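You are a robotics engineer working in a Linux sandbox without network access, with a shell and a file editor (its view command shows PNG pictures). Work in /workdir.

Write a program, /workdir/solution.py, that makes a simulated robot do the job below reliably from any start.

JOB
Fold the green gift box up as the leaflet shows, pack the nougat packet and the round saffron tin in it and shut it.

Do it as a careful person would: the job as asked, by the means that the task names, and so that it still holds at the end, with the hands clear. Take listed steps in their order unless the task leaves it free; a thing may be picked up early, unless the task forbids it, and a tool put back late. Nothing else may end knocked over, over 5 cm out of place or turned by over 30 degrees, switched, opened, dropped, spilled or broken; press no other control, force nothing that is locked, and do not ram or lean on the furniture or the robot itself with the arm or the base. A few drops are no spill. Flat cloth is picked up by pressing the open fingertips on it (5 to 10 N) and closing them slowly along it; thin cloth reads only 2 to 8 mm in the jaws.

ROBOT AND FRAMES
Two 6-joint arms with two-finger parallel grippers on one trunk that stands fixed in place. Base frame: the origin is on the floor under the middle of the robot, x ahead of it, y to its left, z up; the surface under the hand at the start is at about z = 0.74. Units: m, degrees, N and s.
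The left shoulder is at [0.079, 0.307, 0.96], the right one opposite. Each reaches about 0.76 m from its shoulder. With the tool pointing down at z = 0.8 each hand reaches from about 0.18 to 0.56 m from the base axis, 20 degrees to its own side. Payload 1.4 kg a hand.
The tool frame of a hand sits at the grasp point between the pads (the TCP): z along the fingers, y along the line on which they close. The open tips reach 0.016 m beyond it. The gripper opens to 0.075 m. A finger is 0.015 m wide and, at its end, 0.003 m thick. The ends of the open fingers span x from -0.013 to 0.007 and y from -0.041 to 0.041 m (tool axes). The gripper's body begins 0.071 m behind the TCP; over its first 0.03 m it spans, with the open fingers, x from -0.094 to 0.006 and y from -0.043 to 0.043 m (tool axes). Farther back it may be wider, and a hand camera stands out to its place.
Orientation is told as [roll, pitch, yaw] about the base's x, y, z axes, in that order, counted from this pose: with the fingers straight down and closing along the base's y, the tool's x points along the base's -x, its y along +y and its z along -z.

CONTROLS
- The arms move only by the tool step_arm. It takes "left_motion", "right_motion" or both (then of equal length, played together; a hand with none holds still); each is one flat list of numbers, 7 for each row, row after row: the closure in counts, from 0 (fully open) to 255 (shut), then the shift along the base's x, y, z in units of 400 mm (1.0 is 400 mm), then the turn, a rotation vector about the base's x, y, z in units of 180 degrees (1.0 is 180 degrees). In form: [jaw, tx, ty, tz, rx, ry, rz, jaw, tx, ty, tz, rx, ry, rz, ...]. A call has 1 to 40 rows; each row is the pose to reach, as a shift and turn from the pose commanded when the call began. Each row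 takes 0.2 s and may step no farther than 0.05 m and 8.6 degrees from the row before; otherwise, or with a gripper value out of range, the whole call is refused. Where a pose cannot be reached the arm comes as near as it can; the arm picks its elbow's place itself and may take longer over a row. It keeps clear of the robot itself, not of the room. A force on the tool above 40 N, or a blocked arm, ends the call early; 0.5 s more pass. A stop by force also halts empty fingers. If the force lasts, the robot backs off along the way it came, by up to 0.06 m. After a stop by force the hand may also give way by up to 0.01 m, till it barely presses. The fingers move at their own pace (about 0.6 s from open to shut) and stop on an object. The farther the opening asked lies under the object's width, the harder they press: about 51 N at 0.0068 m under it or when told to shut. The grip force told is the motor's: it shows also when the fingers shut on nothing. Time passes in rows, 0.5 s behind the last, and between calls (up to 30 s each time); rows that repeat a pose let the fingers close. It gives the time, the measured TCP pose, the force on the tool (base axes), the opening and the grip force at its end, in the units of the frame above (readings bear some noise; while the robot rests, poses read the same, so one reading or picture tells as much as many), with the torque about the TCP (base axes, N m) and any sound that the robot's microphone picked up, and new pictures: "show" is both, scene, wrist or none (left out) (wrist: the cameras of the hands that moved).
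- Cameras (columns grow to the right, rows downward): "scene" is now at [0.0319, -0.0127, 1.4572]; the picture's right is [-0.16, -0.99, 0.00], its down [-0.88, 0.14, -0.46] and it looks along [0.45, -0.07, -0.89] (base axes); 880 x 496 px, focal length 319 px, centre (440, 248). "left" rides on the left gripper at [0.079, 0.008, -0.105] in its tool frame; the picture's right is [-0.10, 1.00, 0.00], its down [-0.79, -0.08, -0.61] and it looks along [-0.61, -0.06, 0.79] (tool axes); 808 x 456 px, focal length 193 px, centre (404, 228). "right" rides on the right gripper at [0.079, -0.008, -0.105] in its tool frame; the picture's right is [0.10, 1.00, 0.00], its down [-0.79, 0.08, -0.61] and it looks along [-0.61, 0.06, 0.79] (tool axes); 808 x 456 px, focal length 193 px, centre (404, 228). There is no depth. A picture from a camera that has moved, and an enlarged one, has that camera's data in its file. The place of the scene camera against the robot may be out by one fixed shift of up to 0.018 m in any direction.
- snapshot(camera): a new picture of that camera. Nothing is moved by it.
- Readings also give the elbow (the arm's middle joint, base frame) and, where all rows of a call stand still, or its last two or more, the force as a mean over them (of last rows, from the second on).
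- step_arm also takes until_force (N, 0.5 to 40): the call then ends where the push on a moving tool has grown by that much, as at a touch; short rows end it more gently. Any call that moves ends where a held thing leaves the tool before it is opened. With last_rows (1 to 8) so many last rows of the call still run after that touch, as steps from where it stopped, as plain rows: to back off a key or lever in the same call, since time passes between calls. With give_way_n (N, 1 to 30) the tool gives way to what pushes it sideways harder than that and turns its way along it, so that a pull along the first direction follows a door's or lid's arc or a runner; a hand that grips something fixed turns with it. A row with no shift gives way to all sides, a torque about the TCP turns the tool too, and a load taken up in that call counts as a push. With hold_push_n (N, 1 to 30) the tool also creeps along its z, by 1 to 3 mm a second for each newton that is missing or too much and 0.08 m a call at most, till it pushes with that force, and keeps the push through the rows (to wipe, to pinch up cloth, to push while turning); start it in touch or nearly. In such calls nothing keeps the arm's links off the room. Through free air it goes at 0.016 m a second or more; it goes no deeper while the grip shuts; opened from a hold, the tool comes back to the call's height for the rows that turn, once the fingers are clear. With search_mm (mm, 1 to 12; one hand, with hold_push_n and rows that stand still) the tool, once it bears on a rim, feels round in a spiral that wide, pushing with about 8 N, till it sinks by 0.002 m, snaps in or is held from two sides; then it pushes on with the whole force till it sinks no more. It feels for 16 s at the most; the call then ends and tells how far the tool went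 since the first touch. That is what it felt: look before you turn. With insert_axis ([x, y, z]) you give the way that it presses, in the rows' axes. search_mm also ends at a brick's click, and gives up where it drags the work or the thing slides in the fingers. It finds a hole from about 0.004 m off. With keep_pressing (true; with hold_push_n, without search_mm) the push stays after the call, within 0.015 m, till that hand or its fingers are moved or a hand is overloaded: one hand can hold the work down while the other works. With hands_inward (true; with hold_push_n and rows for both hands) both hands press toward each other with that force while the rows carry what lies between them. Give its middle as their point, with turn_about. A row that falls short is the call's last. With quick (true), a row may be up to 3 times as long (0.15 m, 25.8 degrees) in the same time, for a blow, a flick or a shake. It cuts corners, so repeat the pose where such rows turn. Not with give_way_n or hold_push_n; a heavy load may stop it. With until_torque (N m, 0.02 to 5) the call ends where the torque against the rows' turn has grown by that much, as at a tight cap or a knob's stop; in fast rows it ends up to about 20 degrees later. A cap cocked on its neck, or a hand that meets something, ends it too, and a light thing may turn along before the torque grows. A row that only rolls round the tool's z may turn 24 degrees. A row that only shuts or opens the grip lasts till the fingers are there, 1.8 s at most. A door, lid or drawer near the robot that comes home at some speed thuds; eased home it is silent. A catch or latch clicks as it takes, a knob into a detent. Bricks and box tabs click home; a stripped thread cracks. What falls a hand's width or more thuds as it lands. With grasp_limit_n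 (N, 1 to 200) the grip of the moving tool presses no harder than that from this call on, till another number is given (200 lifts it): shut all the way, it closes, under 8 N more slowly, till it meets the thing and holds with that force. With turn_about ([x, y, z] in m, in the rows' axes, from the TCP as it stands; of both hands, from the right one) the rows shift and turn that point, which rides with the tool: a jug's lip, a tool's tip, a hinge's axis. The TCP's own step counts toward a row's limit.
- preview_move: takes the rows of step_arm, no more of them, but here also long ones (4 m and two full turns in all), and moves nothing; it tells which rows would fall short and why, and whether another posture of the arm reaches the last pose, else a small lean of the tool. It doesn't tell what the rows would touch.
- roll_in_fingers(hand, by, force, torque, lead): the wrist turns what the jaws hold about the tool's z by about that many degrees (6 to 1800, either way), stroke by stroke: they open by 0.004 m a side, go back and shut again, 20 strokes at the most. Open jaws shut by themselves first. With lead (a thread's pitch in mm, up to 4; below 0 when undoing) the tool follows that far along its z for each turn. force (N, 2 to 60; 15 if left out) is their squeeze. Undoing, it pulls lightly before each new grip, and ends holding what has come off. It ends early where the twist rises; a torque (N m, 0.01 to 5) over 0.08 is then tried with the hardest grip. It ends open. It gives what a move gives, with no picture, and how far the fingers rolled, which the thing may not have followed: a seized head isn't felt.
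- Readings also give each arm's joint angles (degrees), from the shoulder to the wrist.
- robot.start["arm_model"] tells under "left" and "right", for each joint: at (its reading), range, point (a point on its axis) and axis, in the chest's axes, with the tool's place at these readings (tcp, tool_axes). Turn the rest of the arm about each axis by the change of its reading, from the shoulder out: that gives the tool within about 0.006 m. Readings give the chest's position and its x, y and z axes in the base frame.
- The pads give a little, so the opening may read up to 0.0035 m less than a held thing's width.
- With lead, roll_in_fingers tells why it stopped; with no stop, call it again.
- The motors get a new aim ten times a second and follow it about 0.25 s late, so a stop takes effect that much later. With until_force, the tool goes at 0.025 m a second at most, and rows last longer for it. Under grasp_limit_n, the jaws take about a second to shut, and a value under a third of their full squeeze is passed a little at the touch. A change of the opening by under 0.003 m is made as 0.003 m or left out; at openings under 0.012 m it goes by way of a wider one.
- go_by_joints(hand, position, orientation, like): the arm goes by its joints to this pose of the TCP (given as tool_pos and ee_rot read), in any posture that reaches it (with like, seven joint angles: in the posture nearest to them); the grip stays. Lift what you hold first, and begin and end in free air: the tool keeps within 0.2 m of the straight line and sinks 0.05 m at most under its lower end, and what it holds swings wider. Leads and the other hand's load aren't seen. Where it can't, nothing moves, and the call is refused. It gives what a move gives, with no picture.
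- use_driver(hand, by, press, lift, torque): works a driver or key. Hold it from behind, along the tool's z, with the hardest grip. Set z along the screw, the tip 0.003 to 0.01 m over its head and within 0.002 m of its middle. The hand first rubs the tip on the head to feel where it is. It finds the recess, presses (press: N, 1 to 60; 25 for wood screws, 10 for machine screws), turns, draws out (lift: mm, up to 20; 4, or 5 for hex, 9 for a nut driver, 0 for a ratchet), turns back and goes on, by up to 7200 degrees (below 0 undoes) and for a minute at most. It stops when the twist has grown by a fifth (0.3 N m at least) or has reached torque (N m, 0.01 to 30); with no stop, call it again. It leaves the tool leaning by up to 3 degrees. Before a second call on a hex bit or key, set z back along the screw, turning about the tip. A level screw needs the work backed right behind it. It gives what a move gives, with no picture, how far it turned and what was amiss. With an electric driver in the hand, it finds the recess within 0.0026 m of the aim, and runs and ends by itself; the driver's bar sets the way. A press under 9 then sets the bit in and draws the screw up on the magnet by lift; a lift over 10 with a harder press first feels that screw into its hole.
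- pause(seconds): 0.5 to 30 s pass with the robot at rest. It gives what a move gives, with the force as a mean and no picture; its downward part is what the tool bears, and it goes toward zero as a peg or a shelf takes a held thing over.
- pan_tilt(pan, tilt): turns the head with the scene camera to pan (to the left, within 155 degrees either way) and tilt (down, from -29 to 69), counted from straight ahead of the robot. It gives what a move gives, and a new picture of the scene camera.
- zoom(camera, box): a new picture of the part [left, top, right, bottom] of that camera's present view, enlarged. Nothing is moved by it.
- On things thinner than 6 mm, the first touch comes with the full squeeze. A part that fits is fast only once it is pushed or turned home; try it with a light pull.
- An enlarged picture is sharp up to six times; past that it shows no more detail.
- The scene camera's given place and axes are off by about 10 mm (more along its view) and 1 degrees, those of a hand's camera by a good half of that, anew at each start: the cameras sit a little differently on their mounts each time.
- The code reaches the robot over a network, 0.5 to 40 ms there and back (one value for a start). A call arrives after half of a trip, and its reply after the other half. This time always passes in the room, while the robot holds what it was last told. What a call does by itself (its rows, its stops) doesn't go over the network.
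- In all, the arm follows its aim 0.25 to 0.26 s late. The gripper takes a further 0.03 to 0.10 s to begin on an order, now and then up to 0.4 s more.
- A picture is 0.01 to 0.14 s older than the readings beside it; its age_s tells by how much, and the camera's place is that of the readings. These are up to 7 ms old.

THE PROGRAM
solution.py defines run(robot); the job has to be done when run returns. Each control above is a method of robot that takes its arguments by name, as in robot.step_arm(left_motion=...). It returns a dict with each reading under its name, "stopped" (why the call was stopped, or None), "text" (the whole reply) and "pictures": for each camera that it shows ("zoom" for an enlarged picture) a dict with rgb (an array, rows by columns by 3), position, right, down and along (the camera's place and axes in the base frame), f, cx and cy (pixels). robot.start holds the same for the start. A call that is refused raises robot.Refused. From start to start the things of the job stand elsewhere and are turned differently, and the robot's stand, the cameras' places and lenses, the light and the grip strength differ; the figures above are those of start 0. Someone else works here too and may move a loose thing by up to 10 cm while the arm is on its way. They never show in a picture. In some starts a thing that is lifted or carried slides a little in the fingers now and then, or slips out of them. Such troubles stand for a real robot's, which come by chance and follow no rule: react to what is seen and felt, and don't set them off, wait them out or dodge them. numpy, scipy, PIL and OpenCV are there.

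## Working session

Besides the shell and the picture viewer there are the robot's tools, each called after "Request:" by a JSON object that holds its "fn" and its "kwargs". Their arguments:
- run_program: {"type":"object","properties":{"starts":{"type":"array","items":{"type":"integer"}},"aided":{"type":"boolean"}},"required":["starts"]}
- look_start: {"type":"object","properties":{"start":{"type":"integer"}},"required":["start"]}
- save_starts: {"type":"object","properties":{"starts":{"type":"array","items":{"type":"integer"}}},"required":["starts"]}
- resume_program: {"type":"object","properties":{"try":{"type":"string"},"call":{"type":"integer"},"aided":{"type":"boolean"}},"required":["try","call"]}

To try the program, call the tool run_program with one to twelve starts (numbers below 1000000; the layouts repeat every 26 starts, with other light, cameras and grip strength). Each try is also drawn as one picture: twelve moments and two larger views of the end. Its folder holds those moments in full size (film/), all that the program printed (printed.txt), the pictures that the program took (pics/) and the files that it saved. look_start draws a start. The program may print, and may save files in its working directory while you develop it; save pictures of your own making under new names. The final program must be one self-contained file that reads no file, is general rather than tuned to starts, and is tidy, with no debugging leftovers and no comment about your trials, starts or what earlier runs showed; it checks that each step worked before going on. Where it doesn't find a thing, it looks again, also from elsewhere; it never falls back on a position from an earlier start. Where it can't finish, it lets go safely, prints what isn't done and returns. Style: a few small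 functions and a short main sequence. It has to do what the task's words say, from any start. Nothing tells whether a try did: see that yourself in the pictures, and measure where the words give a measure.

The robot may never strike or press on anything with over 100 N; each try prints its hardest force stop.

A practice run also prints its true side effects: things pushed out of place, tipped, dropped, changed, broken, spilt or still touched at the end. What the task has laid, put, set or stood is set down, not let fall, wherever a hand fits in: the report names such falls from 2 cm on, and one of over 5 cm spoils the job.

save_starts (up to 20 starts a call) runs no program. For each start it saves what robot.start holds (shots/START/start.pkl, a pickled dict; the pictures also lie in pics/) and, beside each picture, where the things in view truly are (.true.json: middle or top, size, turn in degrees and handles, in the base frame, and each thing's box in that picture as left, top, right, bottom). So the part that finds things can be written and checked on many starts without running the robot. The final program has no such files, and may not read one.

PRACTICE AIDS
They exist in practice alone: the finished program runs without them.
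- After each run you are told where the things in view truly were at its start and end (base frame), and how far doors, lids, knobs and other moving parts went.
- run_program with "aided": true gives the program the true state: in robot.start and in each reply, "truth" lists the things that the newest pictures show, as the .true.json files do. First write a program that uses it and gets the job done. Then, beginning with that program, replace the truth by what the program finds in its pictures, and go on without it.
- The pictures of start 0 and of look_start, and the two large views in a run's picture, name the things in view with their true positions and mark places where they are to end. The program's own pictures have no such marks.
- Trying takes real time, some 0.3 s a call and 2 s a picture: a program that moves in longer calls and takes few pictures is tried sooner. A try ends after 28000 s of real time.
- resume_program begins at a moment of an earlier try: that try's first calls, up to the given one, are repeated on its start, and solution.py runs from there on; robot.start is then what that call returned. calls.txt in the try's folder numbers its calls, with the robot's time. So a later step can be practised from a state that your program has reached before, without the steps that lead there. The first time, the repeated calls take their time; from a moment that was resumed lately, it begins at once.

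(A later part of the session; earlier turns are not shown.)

Request:
{"fn": "run_program", "kwargs": {"starts": [22,24,2,6,7,11,13,14], "aided": true}}

```text
start 22: the program ran to its end; ended at 1095 s after 472 calls; force stops 3, the hardest at 210 N; side effects: none; picture: runs/126_start22/film.png
truly, at the start (base frame, m): green gift box middle [0.345, 0.2, 0.741], turned -90.0 degrees; nougat packet middle [0.361, -0.256, 0.756], turned -163.0 degrees; green gift box inside top [0.349, 0.2, 0.743], turned -90.0 degrees; round saffron tin middle [0.334, -0.167, 0.756], turned -163.0 degrees; sweets board middle [0.347, -0.21, 0.744], turned -163.0 degrees; green gift box front wall middle [0.259, 0.2, 0.741], turned to 0.0 degrees (shut 90.0, open 0.0); green gift box right front ear middle [0.26, 0.085, 0.741], turned to -0.0 degrees (shut 90.0, open 0.0); green gift box right inner wall middle [0.345, 0.012, 0.741], turned to 0.0 degrees (shut 90.0, open 0.0); green gift box right outer wall middle [0.345, 0.077, 0.741], turned to -0.0 degrees (shut 90.0, open 0.0); green gift box right wall top middle [0.345, 0.044, 0.741], turned to 0.0 degrees (shut 90.0, open 0.0); green gift box back wall middle [0.431, 0.2, 0.741], turned to -0.0 degrees (shut 90.0, open 0.0); green gift box right back ear middle [0.43, 0.085, 0.741], turned to 0.0 degrees (shut 90.0, open 0.0); green gift box left front ear middle [0.26, 0.315, 0.741], turned to -0.0 degrees (shut 90.0, open 0.0); green gift box left outer wall middle [0.345, 0.323, 0.741], turned to -0.0 degrees (shut 90.0, open 0.0); green gift box left back ear middle [0.43, 0.315, 0.741], turned to 0.0 degrees (shut 90.0, open 0.0); green gift box left wall top middle [0.345, 0.356, 0.741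], turned to 0.0 degrees (shut 90.0, open 0.0)
truly, at the end (base frame, m): green gift box middle [0.352, 0.091, 0.741], turned -92.0 degrees; nougat packet middle [0.361, -0.256, 0.756], turned -163.0 degrees; green gift box inside top [0.356, 0.091, 0.743], turned -92.0 degrees; round saffron tin middle [0.332, -0.167, 0.756], turned -164.0 degrees; green gift box right lid wing middle [0.426, -0.015, 0.852], turned to -3.5 degrees (shut 90.0, open 0.0); green gift box right wall top middle [0.347, -0.038, 0.791], turned to 47.4 degrees (shut 90.0, open 0.0); sweets board middle [0.347, -0.21, 0.744], turned -163.0 degrees; green gift box right inner wall middle [0.348, -0.011, 0.804], turned to 61.5 degrees (shut 90.0, open 0.0); green gift box right outer wall middle [0.348, -0.021, 0.765], turned to 51.6 degrees (shut 90.0, open 0.0); green gift box left inner wall middle [0.359, 0.279, 0.743], turned to 0.1 degrees (shut 90.0, open 0.0); green gift box right front ear middle [0.317, 0.001, 0.769], turned to 87.4 degrees (shut 90.0, open 0.0); green gift box left lid wing middle [0.432, 0.192, 0.852], turned to 0.4 degrees (shut 90.0, open 0.0); green gift box left wall top middle [0.357, 0.247, 0.742], turned to 0.3 degrees (shut 90.0, open 0.0); green gift box tuck flap middle [0.458, 0.087, 0.927], turned to 0.1 degrees (shut 90.0, open 0.0); green gift box lid middle [0.429, 0.088, 0.852], turned to -21.5 degrees (shut 90.0, open 0.0); green gift box left outer wall middle [0.356, 0.214, 0.742], turned to 0.7 degrees (shut 90.0, open 0.0)
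truly, parts that move: green gift box front wall turns from 90 (shut) to 0 (open) degrees: 0 at the start, 0 to 160.3 on the way, 90.8 at the end; green gift box right front ear turns from 90 (shut) to 0 (open) degrees: -0 at the start, -75.7 to 154.8 on the way, 87.4 at the end; green gift box right inner wall turns from 90 (shut) to 0 (open) degrees: 0 at the start, 0 to 107.3 on the way, 61.5 at the end; green gift box right outer wall turns from 90 (shut) to 0 (open) degrees: -0 at the start, -1.6 to 90.4 on the way, 51.6 at the end; green gift box right wall top turns from 90 (shut) to 0 (open) degrees: 0 at the start, -0.1 to 92 on the way, 47.4 at the end; green gift box back wall turns from 90 (shut) to 0 (open) degrees: -0 at the start, -0 to 162.3 on the way, 89.8 at the end; green gift box right back ear turns from 90 (shut) to 0 (open) degrees: 0 at the start, -78.1 to 157.4 on the way, 86.6 at the end; green gift box left front ear turns from 90 (shut) to 0 (open) degrees: -0 at the start, -75.7 to 159.8 on the way, 82.5 at the end
Interrupted: a move ended early: stopped in row 9 (left hand): the force on the tool passed its limit at 40 N (the readings are from after the stop); the commanded pose is now the measured one
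Interrupted: a move ended early: stopped in row 4 (right hand): the force on the tool passed its limit at 210 N (the readings are from after the stop); the commanded pose is now the measured one
Interrupted: a move ended early: stopped in row 4 (right hand): the force on the tool passed its limit at 105 N (the readings are from after the stop); the commanded pose is now the measured one
FAILED right: a step failed 6 times ['f:1428']

start 24: the program ran to its end; ended at 1069 s after 490 calls; force stops 0; side effects: none; picture: runs/126_start24/film.png
truly, at the start (base frame, m): green gift box middle [0.445, 0.2, 0.741], turned -90.0 degrees; nougat packet middle [0.477, -0.162, 0.756], turned -2.0 degrees; green gift box inside top [0.449, 0.2, 0.743], turned -90.0 degrees; round saffron tin middle [0.474, -0.255, 0.756], turned -2.0 degrees; green gift box front wall middle [0.359, 0.2, 0.741], turned to 0.0 degrees (shut 90.0, open 0.0); green gift box right front ear middle [0.36, 0.085, 0.741], turned to -0.0 degrees (shut 90.0, open 0.0); green gift box right outer wall middle [0.445, 0.077, 0.741], turned to -0.0 degrees (shut 90.0, open 0.0); green gift box left front ear middle [0.36, 0.315, 0.741], turned to -0.0 degrees (shut 90.0, open 0.0); green gift box right wall top middle [0.445, 0.044, 0.741], turned to 0.0 degrees (shut 90.0, open 0.0); green gift box right inner wall middle [0.445, 0.012, 0.741], turned to 0.0 degrees (shut 90.0, open 0.0); green gift box left outer wall middle [0.445, 0.323, 0.741], turned to -0.0 degrees (shut 90.0, open 0.0); green gift box back wall middle [0.531, 0.2, 0.741], turned to -0.0 degrees (shut 90.0, open 0.0); green gift box right back ear middle [0.53, 0.085, 0.741], turned to 0.0 degrees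 (shut 90.0, open 0.0); green gift box left wall top middle [0.445, 0.356, 0.741], turned to 0.0 degrees (shut 90.0, open 0.0); green gift box left inner wall middle [0.445, 0.388, 0.741], turned to 0.0 degrees (shut 90.0, open 0.0); green gift box left back ear middle [0.53, 0.315, 0.741], turned to 0.0 degrees (shut 90.0, open 0.0)
truly, at the end (base frame, m): green gift box middle [0.386, 0.102, 0.741], turned -97.0 degrees; green gift box right wall top middle [0.374, 0.013, 0.801], turned to 79.8 degrees (shut 90.0, open 0.0); sweets board middle [0.475, -0.21, 0.744], turned -2.0 degrees; green gift box left wall top middle [0.398, 0.192, 0.801], turned to 80.1 degrees (shut 90.0, open 0.0); green gift box right outer wall middle [0.374, 0.01, 0.771], turned to 89.6 degrees (shut 90.0, open 0.0); green gift box right inner wall middle [0.375, 0.017, 0.773], turned to 99.4 degrees (shut 90.0, open 0.0); green gift box right front ear middle [0.343, 0.017, 0.77], turned to 89.5 degrees (shut 90.0, open 0.0); green gift box right lid wing middle [0.377, 0.026, 0.777], turned to 103.1 degrees (shut 90.0, open 0.0); green gift box left front ear middle [0.366, 0.196, 0.77], turned to 89.5 degrees (shut 90.0, open 0.0); green gift box left outer wall middle [0.398, 0.195, 0.771], turned to 89.6 degrees (shut 90.0, open 0.0); green gift box left inner wall middle [0.397, 0.188, 0.773], turned to 99.1 degrees (shut 90.0, open 0.0); green gift box left lid wing middle [0.397, 0.181, 0.777], turned to 96.4 degrees (shut 90.0, open 0.0); green gift box lid middle [0.387, 0.102, 0.798], turned to 91.5 degrees (shut 90.0, open 0.0); green gift box front wall middle [0.33, 0.11, 0.771], turned to 89.3 degrees (shut 90.0, open 0.0); green gift box tuck flap middle [0.333, 0.109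, 0.77], turned to 88.0 degrees (shut 90.0, open 0.0); green gift box back wall middle [0.441, 0.095, 0.771], turned to 90.9 degrees (shut 90.0, open 0.0)
truly, parts that move: green gift box front wall turns from 90 (shut) to 0 (open) degrees: 0 at the start, 0 to 158.5 on the way, 89.3 at the end; green gift box right front ear turns from 90 (shut) to 0 (open) degrees: -0 at the start, -69.8 to 154.8 on the way, 89.5 at the end; green gift box right outer wall turns from 90 (shut) to 0 (open) degrees: -0 at the start, -1.7 to 90.4 on the way, 89.6 at the end; green gift box left front ear turns from 90 (shut) to 0 (open) degrees: -0 at the start, -69.8 to 159.6 on the way, 89.5 at the end; green gift box right wall top turns from 90 (shut) to 0 (open) degrees: 0 at the start, -0.1 to 92 on the way, 79.8 at the end; green gift box right inner wall turns from 90 (shut) to 0 (open) degrees: 0 at the start, 0 to 111 on the way, 99.4 at the end; green gift box left outer wall turns from 90 (shut) to 0 (open) degrees: -0 at the start, -1.6 to 90.4 on the way, 89.6 at the end; green gift box back wall turns from 90 (shut) to 0 (open) degrees: -0 at the start, -0 to 162.2 on the way, 90.9 at the end
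done

start 2: the program ran to its end; ended at 1051 s after 490 calls; force stops 0; side effects: none; picture: runs/126_start2/film.png
truly, at the start (base frame, m): green gift box middle [0.395, 0.05, 0.741], turned -90.0 degrees; nougat packet middle [0.522, -0.403, 0.756], turned -141.0 degrees; green gift box inside top [0.399, 0.05, 0.743], turned -90.0 degrees; round saffron tin middle [0.464, -0.331, 0.756], turned -141.0 degrees; green gift box left inner wall middle [0.395, 0.238, 0.741], turned to 0.0 degrees (shut 90.0, open 0.0); green gift box left wall top middle [0.395, 0.206, 0.741], turned to 0.0 degrees (shut 90.0, open 0.0); green gift box left front ear middle [0.31, 0.165, 0.741], turned to -0.0 degrees (shut 90.0, open 0.0); green gift box left outer wall middle [0.395, 0.173, 0.741], turned to -0.0 degrees (shut 90.0, open 0.0); green gift box left back ear middle [0.48, 0.165, 0.741], turned to 0.0 degrees (shut 90.0, open 0.0); sweets board middle [0.492, -0.366, 0.744], turned -141.0 degrees; green gift box front wall middle [0.309, 0.05, 0.741], turned to 0.0 degrees (shut 90.0, open 0.0); green gift box left lid wing middle [0.566, 0.153, 0.741], turned to 0.0 degrees (shut 90.0, open 0.0)
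truly, at the end (base frame, m): green gift box middle [0.356, 0.112, 0.741], turned -97.0 degrees; green gift box right wall top middle [0.346, 0.023, 0.801], turned to 79.3 degrees (shut 90.0, open 0.0); green gift box left wall top middle [0.366, 0.202, 0.801], turned to 80.3 degrees (shut 90.0, open 0.0); green gift box right outer wall middle [0.345, 0.019, 0.771], turned to 89.6 degrees (shut 90.0, open 0.0); green gift box right inner wall middle [0.346, 0.026, 0.773], turned to 99.9 degrees (shut 90.0, open 0.0); green gift box left outer wall middle [0.367, 0.205, 0.771], turned to 89.6 degrees (shut 90.0, open 0.0); green gift box left front ear middle [0.334, 0.205, 0.77], turned to 89.5 degrees (shut 90.0, open 0.0); green gift box right lid wing middle [0.348, 0.035, 0.777], turned to 103.1 degrees (shut 90.0, open 0.0); green gift box right front ear middle [0.314, 0.026, 0.77], turned to 89.5 degrees (shut 90.0, open 0.0); green gift box left inner wall middle [0.366, 0.198, 0.773], turned to 98.9 degrees (shut 90.0, open 0.0); green gift box left lid wing middle [0.366, 0.191, 0.777], turned to 95.9 degrees (shut 90.0, open 0.0); green gift box lid middle [0.356, 0.112, 0.798], turned to 91.3 degrees (shut 90.0, open 0.0); sweets board middle [0.492, -0.366, 0.744], turned -141.0 degrees; green gift box back wall middle [0.411, 0.106, 0.771], turned to 91.1 degrees (shut 90.0, open 0.0); green gift box tuck flap middle [0.302, 0.118, 0.77], turned to 88.3 degrees (shut 90.0, open 0.0); green gift box front wall middle [0.299, 0.119, 0.771], turned to 89.3 degrees (shut 90.0, open 0.0)
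truly, parts that move: green gift box left inner wall turns from 90 (shut) to 0 (open) degrees: 0 at the start, 0 to 100.4 on the way, 98.9 at the end; green gift box left wall top turns from 90 (shut) to 0 (open) degrees: 0 at the start, -0.1 to 99.3 on the way, 80.3 at the end; green gift box left front ear turns from 90 (shut) to 0 (open) degrees: -0 at the start, -66.6 to 157.3 on the way, 89.5 at the end; green gift box left outer wall turns from 90 (shut) to 0 (open) degrees: -0 at the start, -1.8 to 90.5 on the way, 89.6 at the end; green gift box left back ear turns from 90 (shut) to 0 (open) degrees: 0 at the start, -78.4 to 155.5 on the way, 89.5 at the end; green gift box front wall turns from 90 (shut) to 0 (open) degrees: 0 at the start, 0 to 157.5 on the way, 89.3 at the end; green gift box left lid wing turns from 90 (shut) to 0 (open) degrees: 0 at the start, -0.2 to 172 on the way, 95.9 at the end; green gift box right inner wall turns from 90 (shut) to 0 (open) degrees: 0 at the start, 0 to 110.8 on the way, 99.9 at the end
done

start 6: the program ran to its end; ended at 1029 s after 470 calls; force stops 0; side effects: none; picture: runs/126_start6/film.png
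truly, at the start (base frame, m): green gift box middle [0.345, 0.1, 0.741], turned -90.0 degrees; nougat packet middle [0.468, -0.291, 0.756], turned -55.0 degrees; green gift box inside top [0.349, 0.1, 0.743], turned -90.0 degrees; round saffron tin middle [0.391, -0.344, 0.756], turned -55.0 degrees; green gift box left inner wall middle [0.345, 0.288, 0.741], turned to 0.0 degrees (shut 90.0, open 0.0); green gift box left wall top middle [0.345, 0.256, 0.741], turned to 0.0 degrees (shut 90.0, open 0.0); green gift box left outer wall middle [0.345, 0.223, 0.741], turned to -0.0 degrees (shut 90.0, open 0.0); green gift box left back ear middle [0.43, 0.215, 0.741], turned to 0.0 degrees (shut 90.0, open 0.0); green gift box left front ear middle [0.26, 0.215, 0.741], turned to -0.0 degrees (shut 90.0, open 0.0); sweets board middle [0.428, -0.318, 0.744], turned -55.0 degrees; green gift box left lid wing middle [0.516, 0.203, 0.741], turned to 0.0 degrees (shut 90.0, open 0.0); green gift box back wall middle [0.431, 0.1, 0.741], turned to -0.0 degrees (shut 90.0, open 0.0); green gift box front wall middle [0.259, 0.1, 0.741], turned to 0.0 degrees (shut 90.0, open 0.0); green gift box lid middle [0.516, 0.1, 0.741], turned to -0.0 degrees (shut 90.0, open 0.0)
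truly, at the end (base frame, m): green gift box middle [0.397, 0.104, 0.741], turned -95.0 degrees; green gift box right wall top middle [0.388, 0.014, 0.801], turned to 80.3 degrees (shut 90.0, open 0.0); green gift box left wall top middle [0.405, 0.193, 0.801], turned to 81.2 degrees (shut 90.0, open 0.0); sweets board middle [0.428, -0.319, 0.744], turned -55.0 degrees; green gift box right outer wall middle [0.388, 0.01, 0.771], turned to 89.6 degrees (shut 90.0, open 0.0); green gift box left front ear middle [0.374, 0.196, 0.77], turned to 89.5 degrees (shut 90.0, open 0.0); green gift box left outer wall middle [0.406, 0.197, 0.771], turned to 89.6 degrees (shut 90.0, open 0.0); green gift box right front ear middle [0.356, 0.017, 0.77], turned to 89.5 degrees (shut 90.0, open 0.0); green gift box right inner wall middle [0.389, 0.018, 0.773], turned to 98.9 degrees (shut 90.0, open 0.0); green gift box left inner wall middle [0.405, 0.19, 0.773], turned to 98.0 degrees (shut 90.0, open 0.0); green gift box right lid wing middle [0.39, 0.027, 0.777], turned to 103.2 degrees (shut 90.0, open 0.0); green gift box left lid wing middle [0.405, 0.183, 0.777], turned to 96.3 degrees (shut 90.0, open 0.0); green gift box lid middle [0.397, 0.103, 0.798], turned to 91.5 degrees (shut 90.0, open 0.0); green gift box front wall middle [0.34, 0.109, 0.771], turned to 89.3 degrees (shut 90.0, open 0.0); green gift box tuck flap middle [0.343, 0.109, 0.77], turned to 88.0 degrees (shut 90.0, open 0.0); green gift box back wall middle [0.453, 0.098, 0.771], turned to 90.9 degrees (shut 90.0, open 0.0)
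truly, parts that move: green gift box left inner wall turns from 90 (shut) to 0 (open) degrees: 0 at the start, 0 to 102.1 on the way, 98 at the end; green gift box left wall top turns from 90 (shut) to 0 (open) degrees: 0 at the start, -0.1 to 99.4 on the way, 81.2 at the end; green gift box left outer wall turns from 90 (shut) to 0 (open) degrees: -0 at the start, -2.4 to 90.5 on the way, 89.6 at the end; green gift box left back ear turns from 90 (shut) to 0 (open) degrees: 0 at the start, -77.3 to 160.7 on the way, 89.5 at the end; green gift box left front ear turns from 90 (shut) to 0 (open) degrees: -0 at the start, -75.3 to 156.1 on the way, 89.5 at the end; green gift box left lid wing turns from 90 (shut) to 0 (open) degrees: 0 at the start, -0.4 to 172 on the way, 96.3 at the end; green gift box back wall turns from 90 (shut) to 0 (open) degrees: -0 at the start, -0 to 162.1 on the way, 90.9 at the end; green gift box front wall turns from 90 (shut) to 0 (open) degrees: 0 at the start, 0 to 160.1 on the way, 89.3 at the end
done

start 7: the program ran to its end; ended at 1018 s after 472 calls; force stops 0; side effects: none; picture: runs/126_start7/film.png
truly, at the start (base frame, m): green gift box middle [0.395, 0.1, 0.741], turned -90.0 degrees; nougat packet middle [0.407, -0.232, 0.756], turned -4.0 degrees; green gift box inside top [0.399, 0.1, 0.743], turned -90.0 degrees; round saffron tin middle [0.4, -0.325, 0.756], turned -4.0 degrees; green gift box front wall middle [0.309, 0.1, 0.741], turned to 0.0 degrees (shut 90.0, open 0.0); green gift box right front ear middle [0.31, -0.015, 0.741], turned to -0.0 degrees (shut 90.0, open 0.0); green gift box right outer wall middle [0.395, -0.023, 0.741], turned to -0.0 degrees (shut 90.0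, open 0.0); green gift box left front ear middle [0.31, 0.215, 0.741], turned to -0.0 degrees (shut 90.0, open 0.0); green gift box right wall top middle [0.395, -0.056, 0.741], turned to 0.0 degrees (shut 90.0, open 0.0); green gift box right inner wall middle [0.395, -0.088, 0.741], turned to 0.0 degrees (shut 90.0, open 0.0); green gift box left outer wall middle [0.395, 0.223, 0.741], turned to -0.0 degrees (shut 90.0, open 0.0); green gift box back wall middle [0.481, 0.1, 0.741], turned to -0.0 degrees (shut 90.0, open 0.0); green gift box right back ear middle [0.48, -0.015, 0.741], turned to 0.0 degrees (shut 90.0, open 0.0); green gift box left wall top middle [0.395, 0.256, 0.741], turned to 0.0 degrees (shut 90.0, open 0.0); sweets board middle [0.403, -0.28, 0.744], turned -4.0 degrees; green gift box left inner wall middle [0.395, 0.288, 0.741], turned to 0.0 degrees (shut 90.0, open 0.0)
truly, at the end (base frame, m): green gift box middle [0.366, 0.107, 0.741], turned -98.0 degrees; green gift box right wall top middle [0.353, 0.018, 0.801], turned to 79.5 degrees (shut 90.0, open 0.0); sweets board middle [0.404, -0.28, 0.744], turned -4.0 degrees; green gift box left wall top middle [0.379, 0.197, 0.801], turned to 79.9 degrees (shut 90.0, open 0.0); green gift box right outer wall middle [0.353, 0.015, 0.771], turned to 89.6 degrees (shut 90.0, open 0.0); green gift box right inner wall middle [0.354, 0.022, 0.773], turned to 99.7 degrees (shut 90.0, open 0.0); green gift box right lid wing middle [0.356, 0.031, 0.777], turned to 103.2 degrees (shut 90.0, open 0.0); green gift box right front ear middle [0.322, 0.023, 0.77], turned to 89.5 degrees (shut 90.0, open 0.0); green gift box left front ear middle [0.348, 0.201, 0.77], turned to 89.5 degrees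 (shut 90.0, open 0.0); green gift box left outer wall middle [0.38, 0.2, 0.771], turned to 89.6 degrees (shut 90.0, open 0.0); green gift box left inner wall middle [0.379, 0.193, 0.773], turned to 99.3 degrees (shut 90.0, open 0.0); green gift box left lid wing middle [0.378, 0.186, 0.777], turned to 95.8 degrees (shut 90.0, open 0.0); green gift box lid middle [0.367, 0.107, 0.798], turned to 91.5 degrees (shut 90.0, open 0.0); green gift box back wall middle [0.422, 0.099, 0.771], turned to 90.9 degrees (shut 90.0, open 0.0); green gift box tuck flap middle [0.313, 0.115, 0.77], turned to 88.0 degrees (shut 90.0, open 0.0); green gift box front wall middle [0.31, 0.116, 0.771], turned to 89.3 degrees (shut 90.0, open 0.0)
truly, parts that move: green gift box front wall turns from 90 (shut) to 0 (open) degrees: 0 at the start, 0 to 159.1 on the way, 89.3 at the end; green gift box right front ear turns from 90 (shut) to 0 (open) degrees: -0 at the start, -71.9 to 155.5 on the way, 89.5 at the end; green gift box right outer wall turns from 90 (shut) to 0 (open) degrees: -0 at the start, -1.7 to 90.4 on the way, 89.6 at the end; green gift box left front ear turns from 90 (shut) to 0 (open) degrees: -0 at the start, -71.9 to 156.4 on the way, 89.5 at the end; green gift box right wall top turns from 90 (shut) to 0 (open) degrees: 0 at the start, -0.1 to 90.7 on the way, 79.5 at the end; green gift box right inner wall turns from 90 (shut) to 0 (open) degrees: 0 at the start, 0 to 110.9 on the way, 99.7 at the end; green gift box left outer wall turns from 90 (shut) to 0 (open) degrees: -0 at the start, -1.4 to 90.6 on the way, 89.6 at the end; green gift box back wall turns from 90 (shut) to 0 (open) degrees: -0 at the start, -0 to 162.2 on the way, 90.9 at the end
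done

start 11: the program ran to its end; ended at 981 s after 460 calls; force stops 0; side effects: none; picture: runs/126_start11/film.png
truly, at the start (base frame, m): green gift box middle [0.395, 0.15, 0.741], turned -90.0 degrees; nougat packet middle [0.467, -0.281, 0.756], turned -174.0 degrees; green gift box inside top [0.399, 0.15, 0.743], turned -90.0 degrees; round saffron tin middle [0.457, -0.188, 0.756], turned -174.0 degrees; green gift box left inner wall middle [0.395, 0.338, 0.741], turned to 0.0 degrees (shut 90.0, open 0.0); green gift box left front ear middle [0.31, 0.265, 0.741], turned to -0.0 degrees (shut 90.0, open 0.0); green gift box left wall top middle [0.395, 0.306, 0.741], turned to 0.0 degrees (shut 90.0, open 0.0); green gift box left outer wall middle [0.395, 0.273, 0.741], turned to -0.0 degrees (shut 90.0, open 0.0); green gift box left back ear middle [0.48, 0.265, 0.741], turned to 0.0 degrees (shut 90.0, open 0.0); green gift box front wall middle [0.309, 0.15, 0.741], turned to 0.0 degrees (shut 90.0, open 0.0); sweets board middle [0.462, -0.233, 0.744], turned -174.0 degrees; green gift box left lid wing middle [0.566, 0.253, 0.741], turned to 0.0 degrees (shut 90.0, open 0.0); green gift box back wall middle [0.481, 0.15, 0.741], turned to -0.0 degrees (shut 90.0, open 0.0)
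truly, at the end (base frame, m): green gift box middle [0.401, 0.122, 0.741], turned -91.0 degrees; sweets board middle [0.462, -0.233, 0.744], turned -174.0 degrees; green gift box right wall top middle [0.399, 0.032, 0.801], turned to 79.5 degrees (shut 90.0, open 0.0); green gift box left wall top middle [0.403, 0.212, 0.801], turned to 80.3 degrees (shut 90.0, open 0.0); green gift box right outer wall middle [0.399, 0.029, 0.771], turned to 89.6 degrees (shut 90.0, open 0.0); green gift box right front ear middle [0.368, 0.033, 0.77], turned to 89.5 degrees (shut 90.0, open 0.0); green gift box left front ear middle [0.371, 0.213, 0.77], turned to 89.5 degrees (shut 90.0, open 0.0); green gift box right inner wall middle [0.4, 0.036, 0.773], turned to 99.7 degrees (shut 90.0, open 0.0); green gift box left outer wall middle [0.403, 0.216, 0.771], turned to 89.6 degrees (shut 90.0, open 0.0); green gift box right lid wing middle [0.4, 0.045, 0.777], turned to 103.3 degrees (shut 90.0, open 0.0); green gift box left inner wall middle [0.402, 0.208, 0.773], turned to 98.9 degrees (shut 90.0, open 0.0); green gift box left lid wing middle [0.403, 0.202, 0.777], turned to 96.1 degrees (shut 90.0, open 0.0); green gift box lid middle [0.402, 0.122, 0.798], turned to 91.5 degrees (shut 90.0, open 0.0); green gift box front wall middle [0.344, 0.123, 0.771], turned to 89.3 degrees (shut 90.0, open 0.0); green gift box tuck flap middle [0.347, 0.123, 0.77], turned to 88.0 degrees (shut 90.0, open 0.0); green gift box back wall middle [0.457, 0.121, 0.771], turned to 90.9 degrees (shut 90.0, open 0.0)
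truly, parts that move: green gift box left inner wall turns from 90 (shut) to 0 (open) degrees: 0 at the start, 0 to 111.8 on the way, 98.9 at the end; green gift box left front ear turns from 90 (shut) to 0 (open) degrees: -0 at the start, -71.1 to 157.2 on the way, 89.5 at the end; green gift box left wall top turns from 90 (shut) to 0 (open) degrees: 0 at the start, -0.1 to 99.5 on the way, 80.3 at the end; green gift box left outer wall turns from 90 (shut) to 0 (open) degrees: -0 at the start, -2 to 90.4 on the way, 89.6 at the end; green gift box left back ear turns from 90 (shut) to 0 (open) degrees: 0 at the start, -77.7 to 161.5 on the way, 89.5 at the end; green gift box front wall turns from 90 (shut) to 0 (open) degrees: 0 at the start, 0 to 158.8 on the way, 89.3 at the end; green gift box left lid wing turns from 90 (shut) to 0 (open) degrees: 0 at the start, -0.6 to 172 on the way, 96.1 at the end; green gift box back wall turns from 90 (shut) to 0 (open) degrees: -0 at the start, -0 to 162.2 on the way, 90.9 at the end
done

start 13: the program ran to its end; ended at 1017 s after 473 calls; force stops 0; side effects: none; picture: runs/126_start13/film.png
truly, at the start (base frame, m): green gift box middle [0.395, 0.1, 0.741], turned -90.0 degrees; nougat packet middle [0.498, -0.268, 0.756], turned -31.0 degrees; green gift box inside top [0.399, 0.1, 0.743], turned -90.0 degrees; round saffron tin middle [0.45, -0.348, 0.756], turned -31.0 degrees; green gift box front wall middle [0.309, 0.1, 0.741], turned to 0.0 degrees (shut 90.0, open 0.0); green gift box right front ear middle [0.31, -0.015, 0.741], turned to -0.0 degrees (shut 90.0, open 0.0); green gift box left front ear middle [0.31, 0.215, 0.741], turned to -0.0 degrees (shut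 90.0, open 0.0); green gift box right outer wall middle [0.395, -0.023, 0.741], turned to -0.0 degrees (shut 90.0, open 0.0); green gift box left outer wall middle [0.395, 0.223, 0.741], turned to -0.0 degrees (shut 90.0, open 0.0); green gift box right wall top middle [0.395, -0.056, 0.741], turned to 0.0 degrees (shut 90.0, open 0.0); green gift box left wall top middle [0.395, 0.256, 0.741], turned to 0.0 degrees (shut 90.0, open 0.0); green gift box back wall middle [0.481, 0.1, 0.741], turned to -0.0 degrees (shut 90.0, open 0.0); green gift box right inner wall middle [0.395, -0.088, 0.741], turned to 0.0 degrees (shut 90.0, open 0.0); green gift box left inner wall middle [0.395, 0.288, 0.741], turned to 0.0 degrees (shut 90.0, open 0.0); green gift box right back ear middle [0.48, -0.015, 0.741], turned to 0.0 degrees (shut 90.0, open 0.0); green gift box left back ear middle [0.48, 0.215, 0.741], turned to 0.0 degrees (shut 90.0, open 0.0)
truly, at the end (base frame, m): green gift box middle [0.383, 0.101, 0.741], turned -97.0 degrees; green gift box right wall top middle [0.372, 0.011, 0.801], turned to 79.9 degrees (shut 90.0, open 0.0); green gift box left wall top middle [0.393, 0.19, 0.801], turned to 80.2 degrees (shut 90.0, open 0.0); green gift box right outer wall middle [0.372, 0.008, 0.771], turned to 89.6 degrees (shut 90.0, open 0.0); green gift box right inner wall middle [0.373, 0.015, 0.773], turned to 99.3 degrees (shut 90.0, open 0.0); green gift box right front ear middle [0.341, 0.015, 0.77], turned to 89.5 degrees (shut 90.0, open 0.0); green gift box right lid wing middle [0.375, 0.024, 0.777], turned to 103.1 degrees (shut 90.0, open 0.0); green gift box left front ear middle [0.362, 0.194, 0.77], turned to 89.5 degrees (shut 90.0, open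 0.0); green gift box left outer wall middle [0.394, 0.194, 0.771], turned to 89.6 degrees (shut 90.0, open 0.0); green gift box left inner wall middle [0.393, 0.187, 0.773], turned to 99.0 degrees (shut 90.0, open 0.0); green gift box left lid wing middle [0.393, 0.18, 0.777], turned to 96.4 degrees (shut 90.0, open 0.0); sweets board middle [0.473, -0.309, 0.744], turned -31.0 degrees; green gift box lid middle [0.384, 0.101, 0.798], turned to 91.5 degrees (shut 90.0, open 0.0); green gift box front wall middle [0.326, 0.107, 0.771], turned to 89.4 degrees (shut 90.0, open 0.0); green gift box tuck flap middle [0.33, 0.107, 0.77], turned to 88.1 degrees (shut 90.0, open 0.0); green gift box back wall middle [0.439, 0.094, 0.771], turned to 90.9 degrees (shut 90.0, open 0.0)
truly, parts that move: green gift box front wall turns from 90 (shut) to 0 (open) degrees: 0 at the start, 0 to 159.5 on the way, 89.4 at the end; green gift box right front ear turns from 90 (shut) to 0 (open) degrees: -0 at the start, -73.3 to 155.9 on the way, 89.5 at the end; green gift box left front ear turns from 90 (shut) to 0 (open) degrees: -0 at the start, -73.3 to 156.8 on the way, 89.5 at the end; green gift box right outer wall turns from 90 (shut) to 0 (open) degrees: -0 at the start, -0 to 90.4 on the way, 89.6 at the end; green gift box left outer wall turns from 90 (shut) to 0 (open) degrees: -0 at the start, -1.1 to 90.4 on the way, 89.6 at the end; green gift box right wall top turns from 90 (shut) to 0 (open) degrees: 0 at the start, -0.1 to 91.3 on the way, 79.9 at the end; green gift box left wall top turns from 90 (shut) to 0 (open) degrees: 0 at the start, -0.1 to 99.5 on the way, 80.2 at the end; green gift box back wall turns from 90 (shut) to 0 (open) degrees: -0 at the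 start, -0 to 161.9 on the way, 90.9 at the end
done

start 14: the program ran to its end; ended at 1052 s after 477 calls; force stops 0; side effects: none; picture: runs/126_start14/film.png
truly, at the start (base frame, m): green gift box middle [0.345, 0.1, 0.741], turned -90.0 degrees; nougat packet middle [0.34, -0.329, 0.756], turned -171.0 degrees; green gift box inside top [0.349, 0.1, 0.743], turned -90.0 degrees; round saffron tin middle [0.325, -0.237, 0.756], turned -171.0 degrees; sweets board middle [0.332, -0.281, 0.744], turned -171.0 degrees; green gift box right inner wall middle [0.345, -0.088, 0.741], turned to 0.0 degrees (shut 90.0, open 0.0); green gift box right wall top middle [0.345, -0.056, 0.741], turned to 0.0 degrees (shut 90.0, open 0.0); green gift box front wall middle [0.259, 0.1, 0.741], turned to 0.0 degrees (shut 90.0, open 0.0); green gift box right outer wall middle [0.345, -0.023, 0.741], turned to -0.0 degrees (shut 90.0, open 0.0); green gift box right front ear middle [0.26, -0.015, 0.741], turned to -0.0 degrees (shut 90.0, open 0.0); green gift box left front ear middle [0.26, 0.215, 0.741], turned to -0.0 degrees (shut 90.0, open 0.0); green gift box right back ear middle [0.43, -0.015, 0.741], turned to 0.0 degrees (shut 90.0, open 0.0); green gift box left outer wall middle [0.345, 0.223, 0.741], turned to -0.0 degrees (shut 90.0, open 0.0); green gift box back wall middle [0.431, 0.1, 0.741], turned to -0.0 degrees (shut 90.0, open 0.0); green gift box left wall top middle [0.345, 0.256, 0.741], turned to 0.0 degrees (shut 90.0, open 0.0); green gift box right lid wing middle [0.516, -0.004, 0.741], turned to 0.0 degrees (shut 90.0, open 0.0)
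truly, at the end (base frame, m): green gift box middle [0.407, 0.109, 0.741], turned -91.0 degrees; sweets board middle [0.332, -0.281, 0.744], turned -171.0 degrees; green gift box right wall top middle [0.405, 0.019, 0.801], turned to 79.7 degrees (shut 90.0, open 0.0); green gift box left wall top middle [0.408, 0.199, 0.801], turned to 79.8 degrees (shut 90.0, open 0.0); green gift box right front ear middle [0.373, 0.019, 0.77], turned to 89.5 degrees (shut 90.0, open 0.0); green gift box right outer wall middle [0.405, 0.015, 0.771], turned to 89.6 degrees (shut 90.0, open 0.0); green gift box left front ear middle [0.376, 0.2, 0.77], turned to 89.5 degrees (shut 90.0, open 0.0); green gift box left outer wall middle [0.408, 0.202, 0.771], turned to 89.6 degrees (shut 90.0, open 0.0); green gift box right inner wall middle [0.405, 0.022, 0.773], turned to 99.5 degrees (shut 90.0, open 0.0); green gift box left inner wall middle [0.408, 0.195, 0.773], turned to 99.4 degrees (shut 90.0, open 0.0); green gift box right lid wing middle [0.406, 0.032, 0.777], turned to 103.3 degrees (shut 90.0, open 0.0); green gift box left lid wing middle [0.409, 0.188, 0.777], turned to 96.4 degrees (shut 90.0, open 0.0); green gift box lid middle [0.407, 0.109, 0.798], turned to 91.5 degrees (shut 90.0, open 0.0); green gift box front wall middle [0.35, 0.11, 0.771], turned to 89.3 degrees (shut 90.0, open 0.0); green gift box tuck flap middle [0.353, 0.11, 0.77], turned to 88.0 degrees (shut 90.0, open 0.0); green gift box back wall middle [0.463, 0.108, 0.771], turned to 90.9 degrees (shut 90.0, open 0.0)
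truly, parts that move: green gift box right inner wall turns from 90 (shut) to 0 (open) degrees: 0 at the start, 0 to 111.1 on the way, 99.5 at the end; green gift box right wall top turns from 90 (shut) to 0 (open) degrees: 0 at the start, -0.1 to 92.8 on the way, 79.7 at the end; green gift box front wall turns from 90 (shut) to 0 (open) degrees: 0 at the start, 0 to 158.9 on the way, 89.3 at the end; green gift box right outer wall turns from 90 (shut) to 0 (open) degrees: -0 at the start, -2 to 90.4 on the way, 89.6 at the end; green gift box right front ear turns from 90 (shut) to 0 (open) degrees: -0 at the start, -71.2 to 151.4 on the way, 89.5 at the end; green gift box left front ear turns from 90 (shut) to 0 (open) degrees: -0 at the start, -71.2 to 155.3 on the way, 89.5 at the end; green gift box right back ear turns from 90 (shut) to 0 (open) degrees: 0 at the start, -77.5 to 158.9 on the way, 89.5 at the end; green gift box left outer wall turns from 90 (shut) to 0 (open) degrees: -0 at the start, -1.6 to 90.4 on the way, 89.6 at the end
done
```

```bash
cd /workdir; grep -H "RETRY\|TROUBLE\|force" runs/126_*/log.txt | grep -v start22 | cut -c6-200; grep -n "TROUBLE\|RETRY\|^==\|berth" runs/126_start22/log.txt | cut -c1-250; sed -n '/== earsr/,$p' runs/126_start22/log.txt | head -60 | cut -c1-170
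```

```text
126_start13/log.txt:RETRY shut_lid
126_start2/log.txt:RETRY shut_lid
126_start24/log.txt:RETRY shut_lid
126_start7/log.txt:RETRY shut_lid
9:berth (410,132)
22:== prepare 63 190s
31:== bendf 92 256s
44:== front 121 313s
55:== bendb 158 402s
64:== back 186 510s
74:== earsl 216 595s
83:== earsr 238 660s
96:TROUBLE a move ended early: stopped in row 9 (left hand): the force on the tool passed its limit at 40 N (the readings ['make_side:1106', 'roll_side:1073', 'move:272', 'send:256']
98:RETRY make_side -1
106:TROUBLE a move ended early: stopped in row 4 (right hand): the force on the tool passed its limit at 210 N (the readin ['make_side:1107', 'click_side:1090', 'move:272', 'send:256']
108:RETRY make_side -1
117:TROUBLE a move ended early: stopped in row 4 (right hand): the force on the tool passed its limit at 105 N (the readin ['make_side:1107', 'click_side:1090', 'move:272', 'send:256']
119:RETRY make_side -1
128:RETRY make_side -1
137:RETRY make_side -1
146:RETRY make_side -1
== earsr 238 660s
L240 hold_down n245 moved(0,0)0 box(0,2,0)-0 | l(-7,1,1) w46 F14
T244 square  BW=92 Rbe=90 box(-1,2,0)-0 | l(-7,0,2) w47 F14 r(1,0,1) w3 F5
T251 square  BW=84 FW=92 Rbe=82 Rfe=90 | l(-7,0,2) w46 F14 r(-3,1,2) w5 F9
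L256 make_side n238 moved(-2,-1)0 FW=87 Rfe=81 box(0,2,0)-0 | l(-8,0,1) w47 F14
T260 pry up Riw=5 Row=4 Rtp=6 box(-1,2,0)-0 | l(-8,0,1) w47 F14 r(-1,-3,-2) w71 F6
T263 pry top Riw=14 Row=21 Rtp=21 box(-1,2,0)-0 | l(-8,0,1) w47 F14 r(-1,-9,-4) w70 F3
L265 pry n235 moved(0,0)0 Riw=1 Row=6[0] Rtp=7[14] box(-1,2,0)-0 | l(-8,0,1) w47 F14 r(-3,-1,-1) w0 F4
T269 roll_side  Rbe=90 Rfe=90 Row=90 box(-1,3,0)-0 | l(-8,0,2) w47 F13 r(0,-1,0) w0 F3
T272 roll_side  FW=84 Riw=13 Rtp=58 box(-1,3,0)-0 | l(-8,0,2) w47 F13 r(0,-6,4) w72 F1
T274 roll_side  Riw=24 Rtp=90 box(-1,3,0)-0 | l(-8,0,2) w47 F14 r(1,-6,1) w48 F4
T276 roll_side  Riw=68 box(-1,3,0)-0 | l(-8,0,2) w47 F14 r(2,-2,1) w23 F3
  !277 ['stopped in row 9 (left hand): the force on the tool passed its limit at 40 N (the readings are from after the stop); the commanded pose is now the measured on
TROUBLE a move ended early: stopped in row 9 (left hand): the force on the tool passed its limit at 40 N (the readings ['make_side:1106', 'roll_side:1073', 'move:272', 's
L285 withdraw n253 moved(-1,-1)-0 Riw=107[100] Rtp=70[80] box(1,2,0)-0 | 
RETRY make_side -1
L287 hold_down n204 moved(0,0)0 Riw=107[100] box(0,2,0)-0 | l(-8,3,1) w47 F16
T290 roll_side  Riw=61 Rtp=50 box(0,2,0)-0 | l(-9,3,1) w47 F16 r(-1,-1,-3) w0 F5
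T293 roll_side  BW=90 FW=90 Rbe=122 Rfe=123 Riw=57 Row=73 Rtp=59 box(0,2,0)-0 | l(-9,3,1) w47 F16 r(2,-23,34) w71 F6
T295 roll_side  Rbe=109 Rfe=88 Riw=74 Row=69 Rtp=45 box(0,2,0)-0 | l(-9,3,1) w47 F16 r(10,-31,31) w48 F10
T297 roll_side  Riw=80 Rtp=38 box(0,2,0)-0 | l(-9,3,1) w47 F16 r(13,-33,36) w24 F13
T300 roll_side  Riw=88 Row=72 Rtp=32 box(0,2,0)-0 | l(-9,3,1) w47 F15 r(14,-28,42) w0 F18
  !311 ['stopped in row 4 (right hand): the force on the tool passed its limit at 210 N (the readings are from after the stop); the commanded pose is now the measured 
TROUBLE a move ended early: stopped in row 4 (right hand): the force on the tool passed its limit at 210 N (the readin ['make_side:1107', 'click_side:1090', 'move:272', '
L316 withdraw n237 moved(-19,-45)-0 Rbe=82[90] Riw=60[100] Row=49[90] Rtp=39[80] box(1,2,0)0 | 
RETRY make_side -1
L324 withdraw n218 moved(0,-4)-0 Riw=60[100] Row=49[90] Rtp=39[80] box(0,2,0)1 | 
L326 hold_down n153 moved(0,0)0 BW=80 LID=-22[-15] Rbe=82[90] Row=49[90] box(0,2,0)1 | l(-7,1,1) w46 F16
T329 roll_side  Rbe=90 Row=90 box(0,2,0)1 | l(-7,2,1) w46 F15 r(-2,0,-2) w0 F3
T332 roll_side  BW=92 Rbe=142 Riw=53 Row=76 Rtp=61 box(0,2,0)1 | l(-6,1,1) w46 F14 r(0,-21,35) w72 F7
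T334 roll_side  Rbe=114 Riw=75 Row=70 Rtp=44 box(0,2,0)1 | l(-7,1,1) w46 F15 r(11,-29,30) w47 F10
T336 roll_side  Riw=81 Rtp=38 box(0,2,0)1 | l(-7,1,1) w46 F15 r(13,-32,35) w24 F12
T339 roll_side  Rbe=109 Riw=89 Row=73 Rtp=31 box(0,2,0)1 | l(-7,1,1) w46 F15 r(14,-27,41) w0 F16
  !347 ['stopped in row 4 (right hand): the force on the tool passed its limit at 105 N (the readings are from after the stop); the commanded pose is now the measured 
TROUBLE a move ended early: stopped in row 4 (right hand): the force on the tool passed its limit at 105 N (the readin ['make_side:1107', 'click_side:1090', 'move:272', '
L352 withdraw n209 moved(-12,-37)4 Low=3 Rbe=88 Riw=61[100] Row=50[90] Rtp=38[80] box(0,3,0)1 | 
RETRY make_side -1
L360 withdraw n204 moved(-3,-1)-0 Riw=61[100] Row=50[90] Rtp=38[80] box(0,2,0)1 | 
L362 hold_down n139 moved(0,0)0 Row=50[90] box(0,2,0)1 | l(-7,3,1) w46 F17
T365 roll_side  Row=90 box(0,2,0)1 | l(-8,2,1) w46 F15 r(-3,0,-1) w0 F3
T368 roll_side  Row=55 Rtp=57 box(0,2,0)1 | l(-8,2,1) w46 F15 r(5,-17,34) w71 F7
T370 roll_side  Rfe=91 Riw=69 Rtp=50 box(0,2,0)1 | l(-7,2,1) w46 F14 r(9,-17,31) w48 F15
T372 roll_side  Rbe=92 Rfe=95 Riw=73 Rtp=46 box(0,2,0)1 | l(-7,2,1) w46 F15 r(13,-16,37) w24 F18
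T375 roll_side  Riw=86 Row=59 Rtp=34 box(0,2,0)1 | l(-7,2,1) w46 F15 r(17,-19,47) w0 F22
L392 withdraw n225 moved(-26,-46)-6 Rbe=88 Rfe=87 Riw=62[100] Row=50[90] Rtp=48[80] box(-1,3,0)1 | 
RETRY make_side -1
L400 withdraw n232 moved(-5,-1)-1 Riw=61[100] Row=50[90] Rtp=48[80] box(0,2,0)0 | 
L402 hold_down n157 moved(0,0)0 BW=88 LID=-21[-15] Rbe=85 Riw=61[100] box(0,2,0)-0 | l(-6,3,1) w46 F16
T405 roll_side  Rbe=90 Rfe=90 Row=90 box(0,2,0)-0 | l(-6,3,1) w46 F15 r(-2,0,-1) w0 F3
T408 roll_side  Rbe=97 Row=56 Rtp=57 box(0,2,0)-0 | l(-6,2,1) w46 F15 r(7,-17,35) w71 F8
T410 roll_side  Rbe=104 Rfe=96 Riw=70 Rtp=50 box(0,2,0)-0 | l(-6,2,1) w46 F15 r(11,-19,31) w48 F14
T412 roll_side  Rbe=114 Rfe=103 Riw=73 Row=60 Rtp=46 box(0,2,0)-0 | l(-7,3,1) w46 F15 r(15,-20,38) w24 F16
T415 roll_side  Rfe=97 Riw=83 Rtp=36 box(0,2,0)-0 | l(-7,3,1) w46 F15 r(17,-20,46) w0 F19
L432 withdraw n233 moved(-23,-44)-3 LID=-21[-15] Rbe=87 Rfe=87 Riw=62[100] Row=52[90] Rtp=48[80] box(0,3,0)0 | 
RETRY make_side -1
L440 withdraw n229 moved(-6,0)-0 Riw=61[100] Row=51[90] Rtp=48[80] box(0,2,0)1 | 
L442 hold_down n161 moved(0,0)0 LID=-22[-15] Rbe=84 Riw=61[100] box(0,2,0)1 | l(-7,1,1) w46 F14
T445 roll_side  Rbe=90 Rfe=90 Row=90 box(0,2,0)1 | l(-7,1,1) w46 F15 r(-2,0,-3) w0 F4
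T448 roll_side  Rbe=98 Row=54 Rtp=58 box(0,2,0)1 | l(-6,1,1) w46 F15 r(7,-17,35) w72 F9
T450 roll_side  Rbe=104 Rfe=92 Riw=69 Rtp=50 box(0,2,0)1 | l(-6,1,1) w46 F14 r(11,-18,32) w48 F16
```

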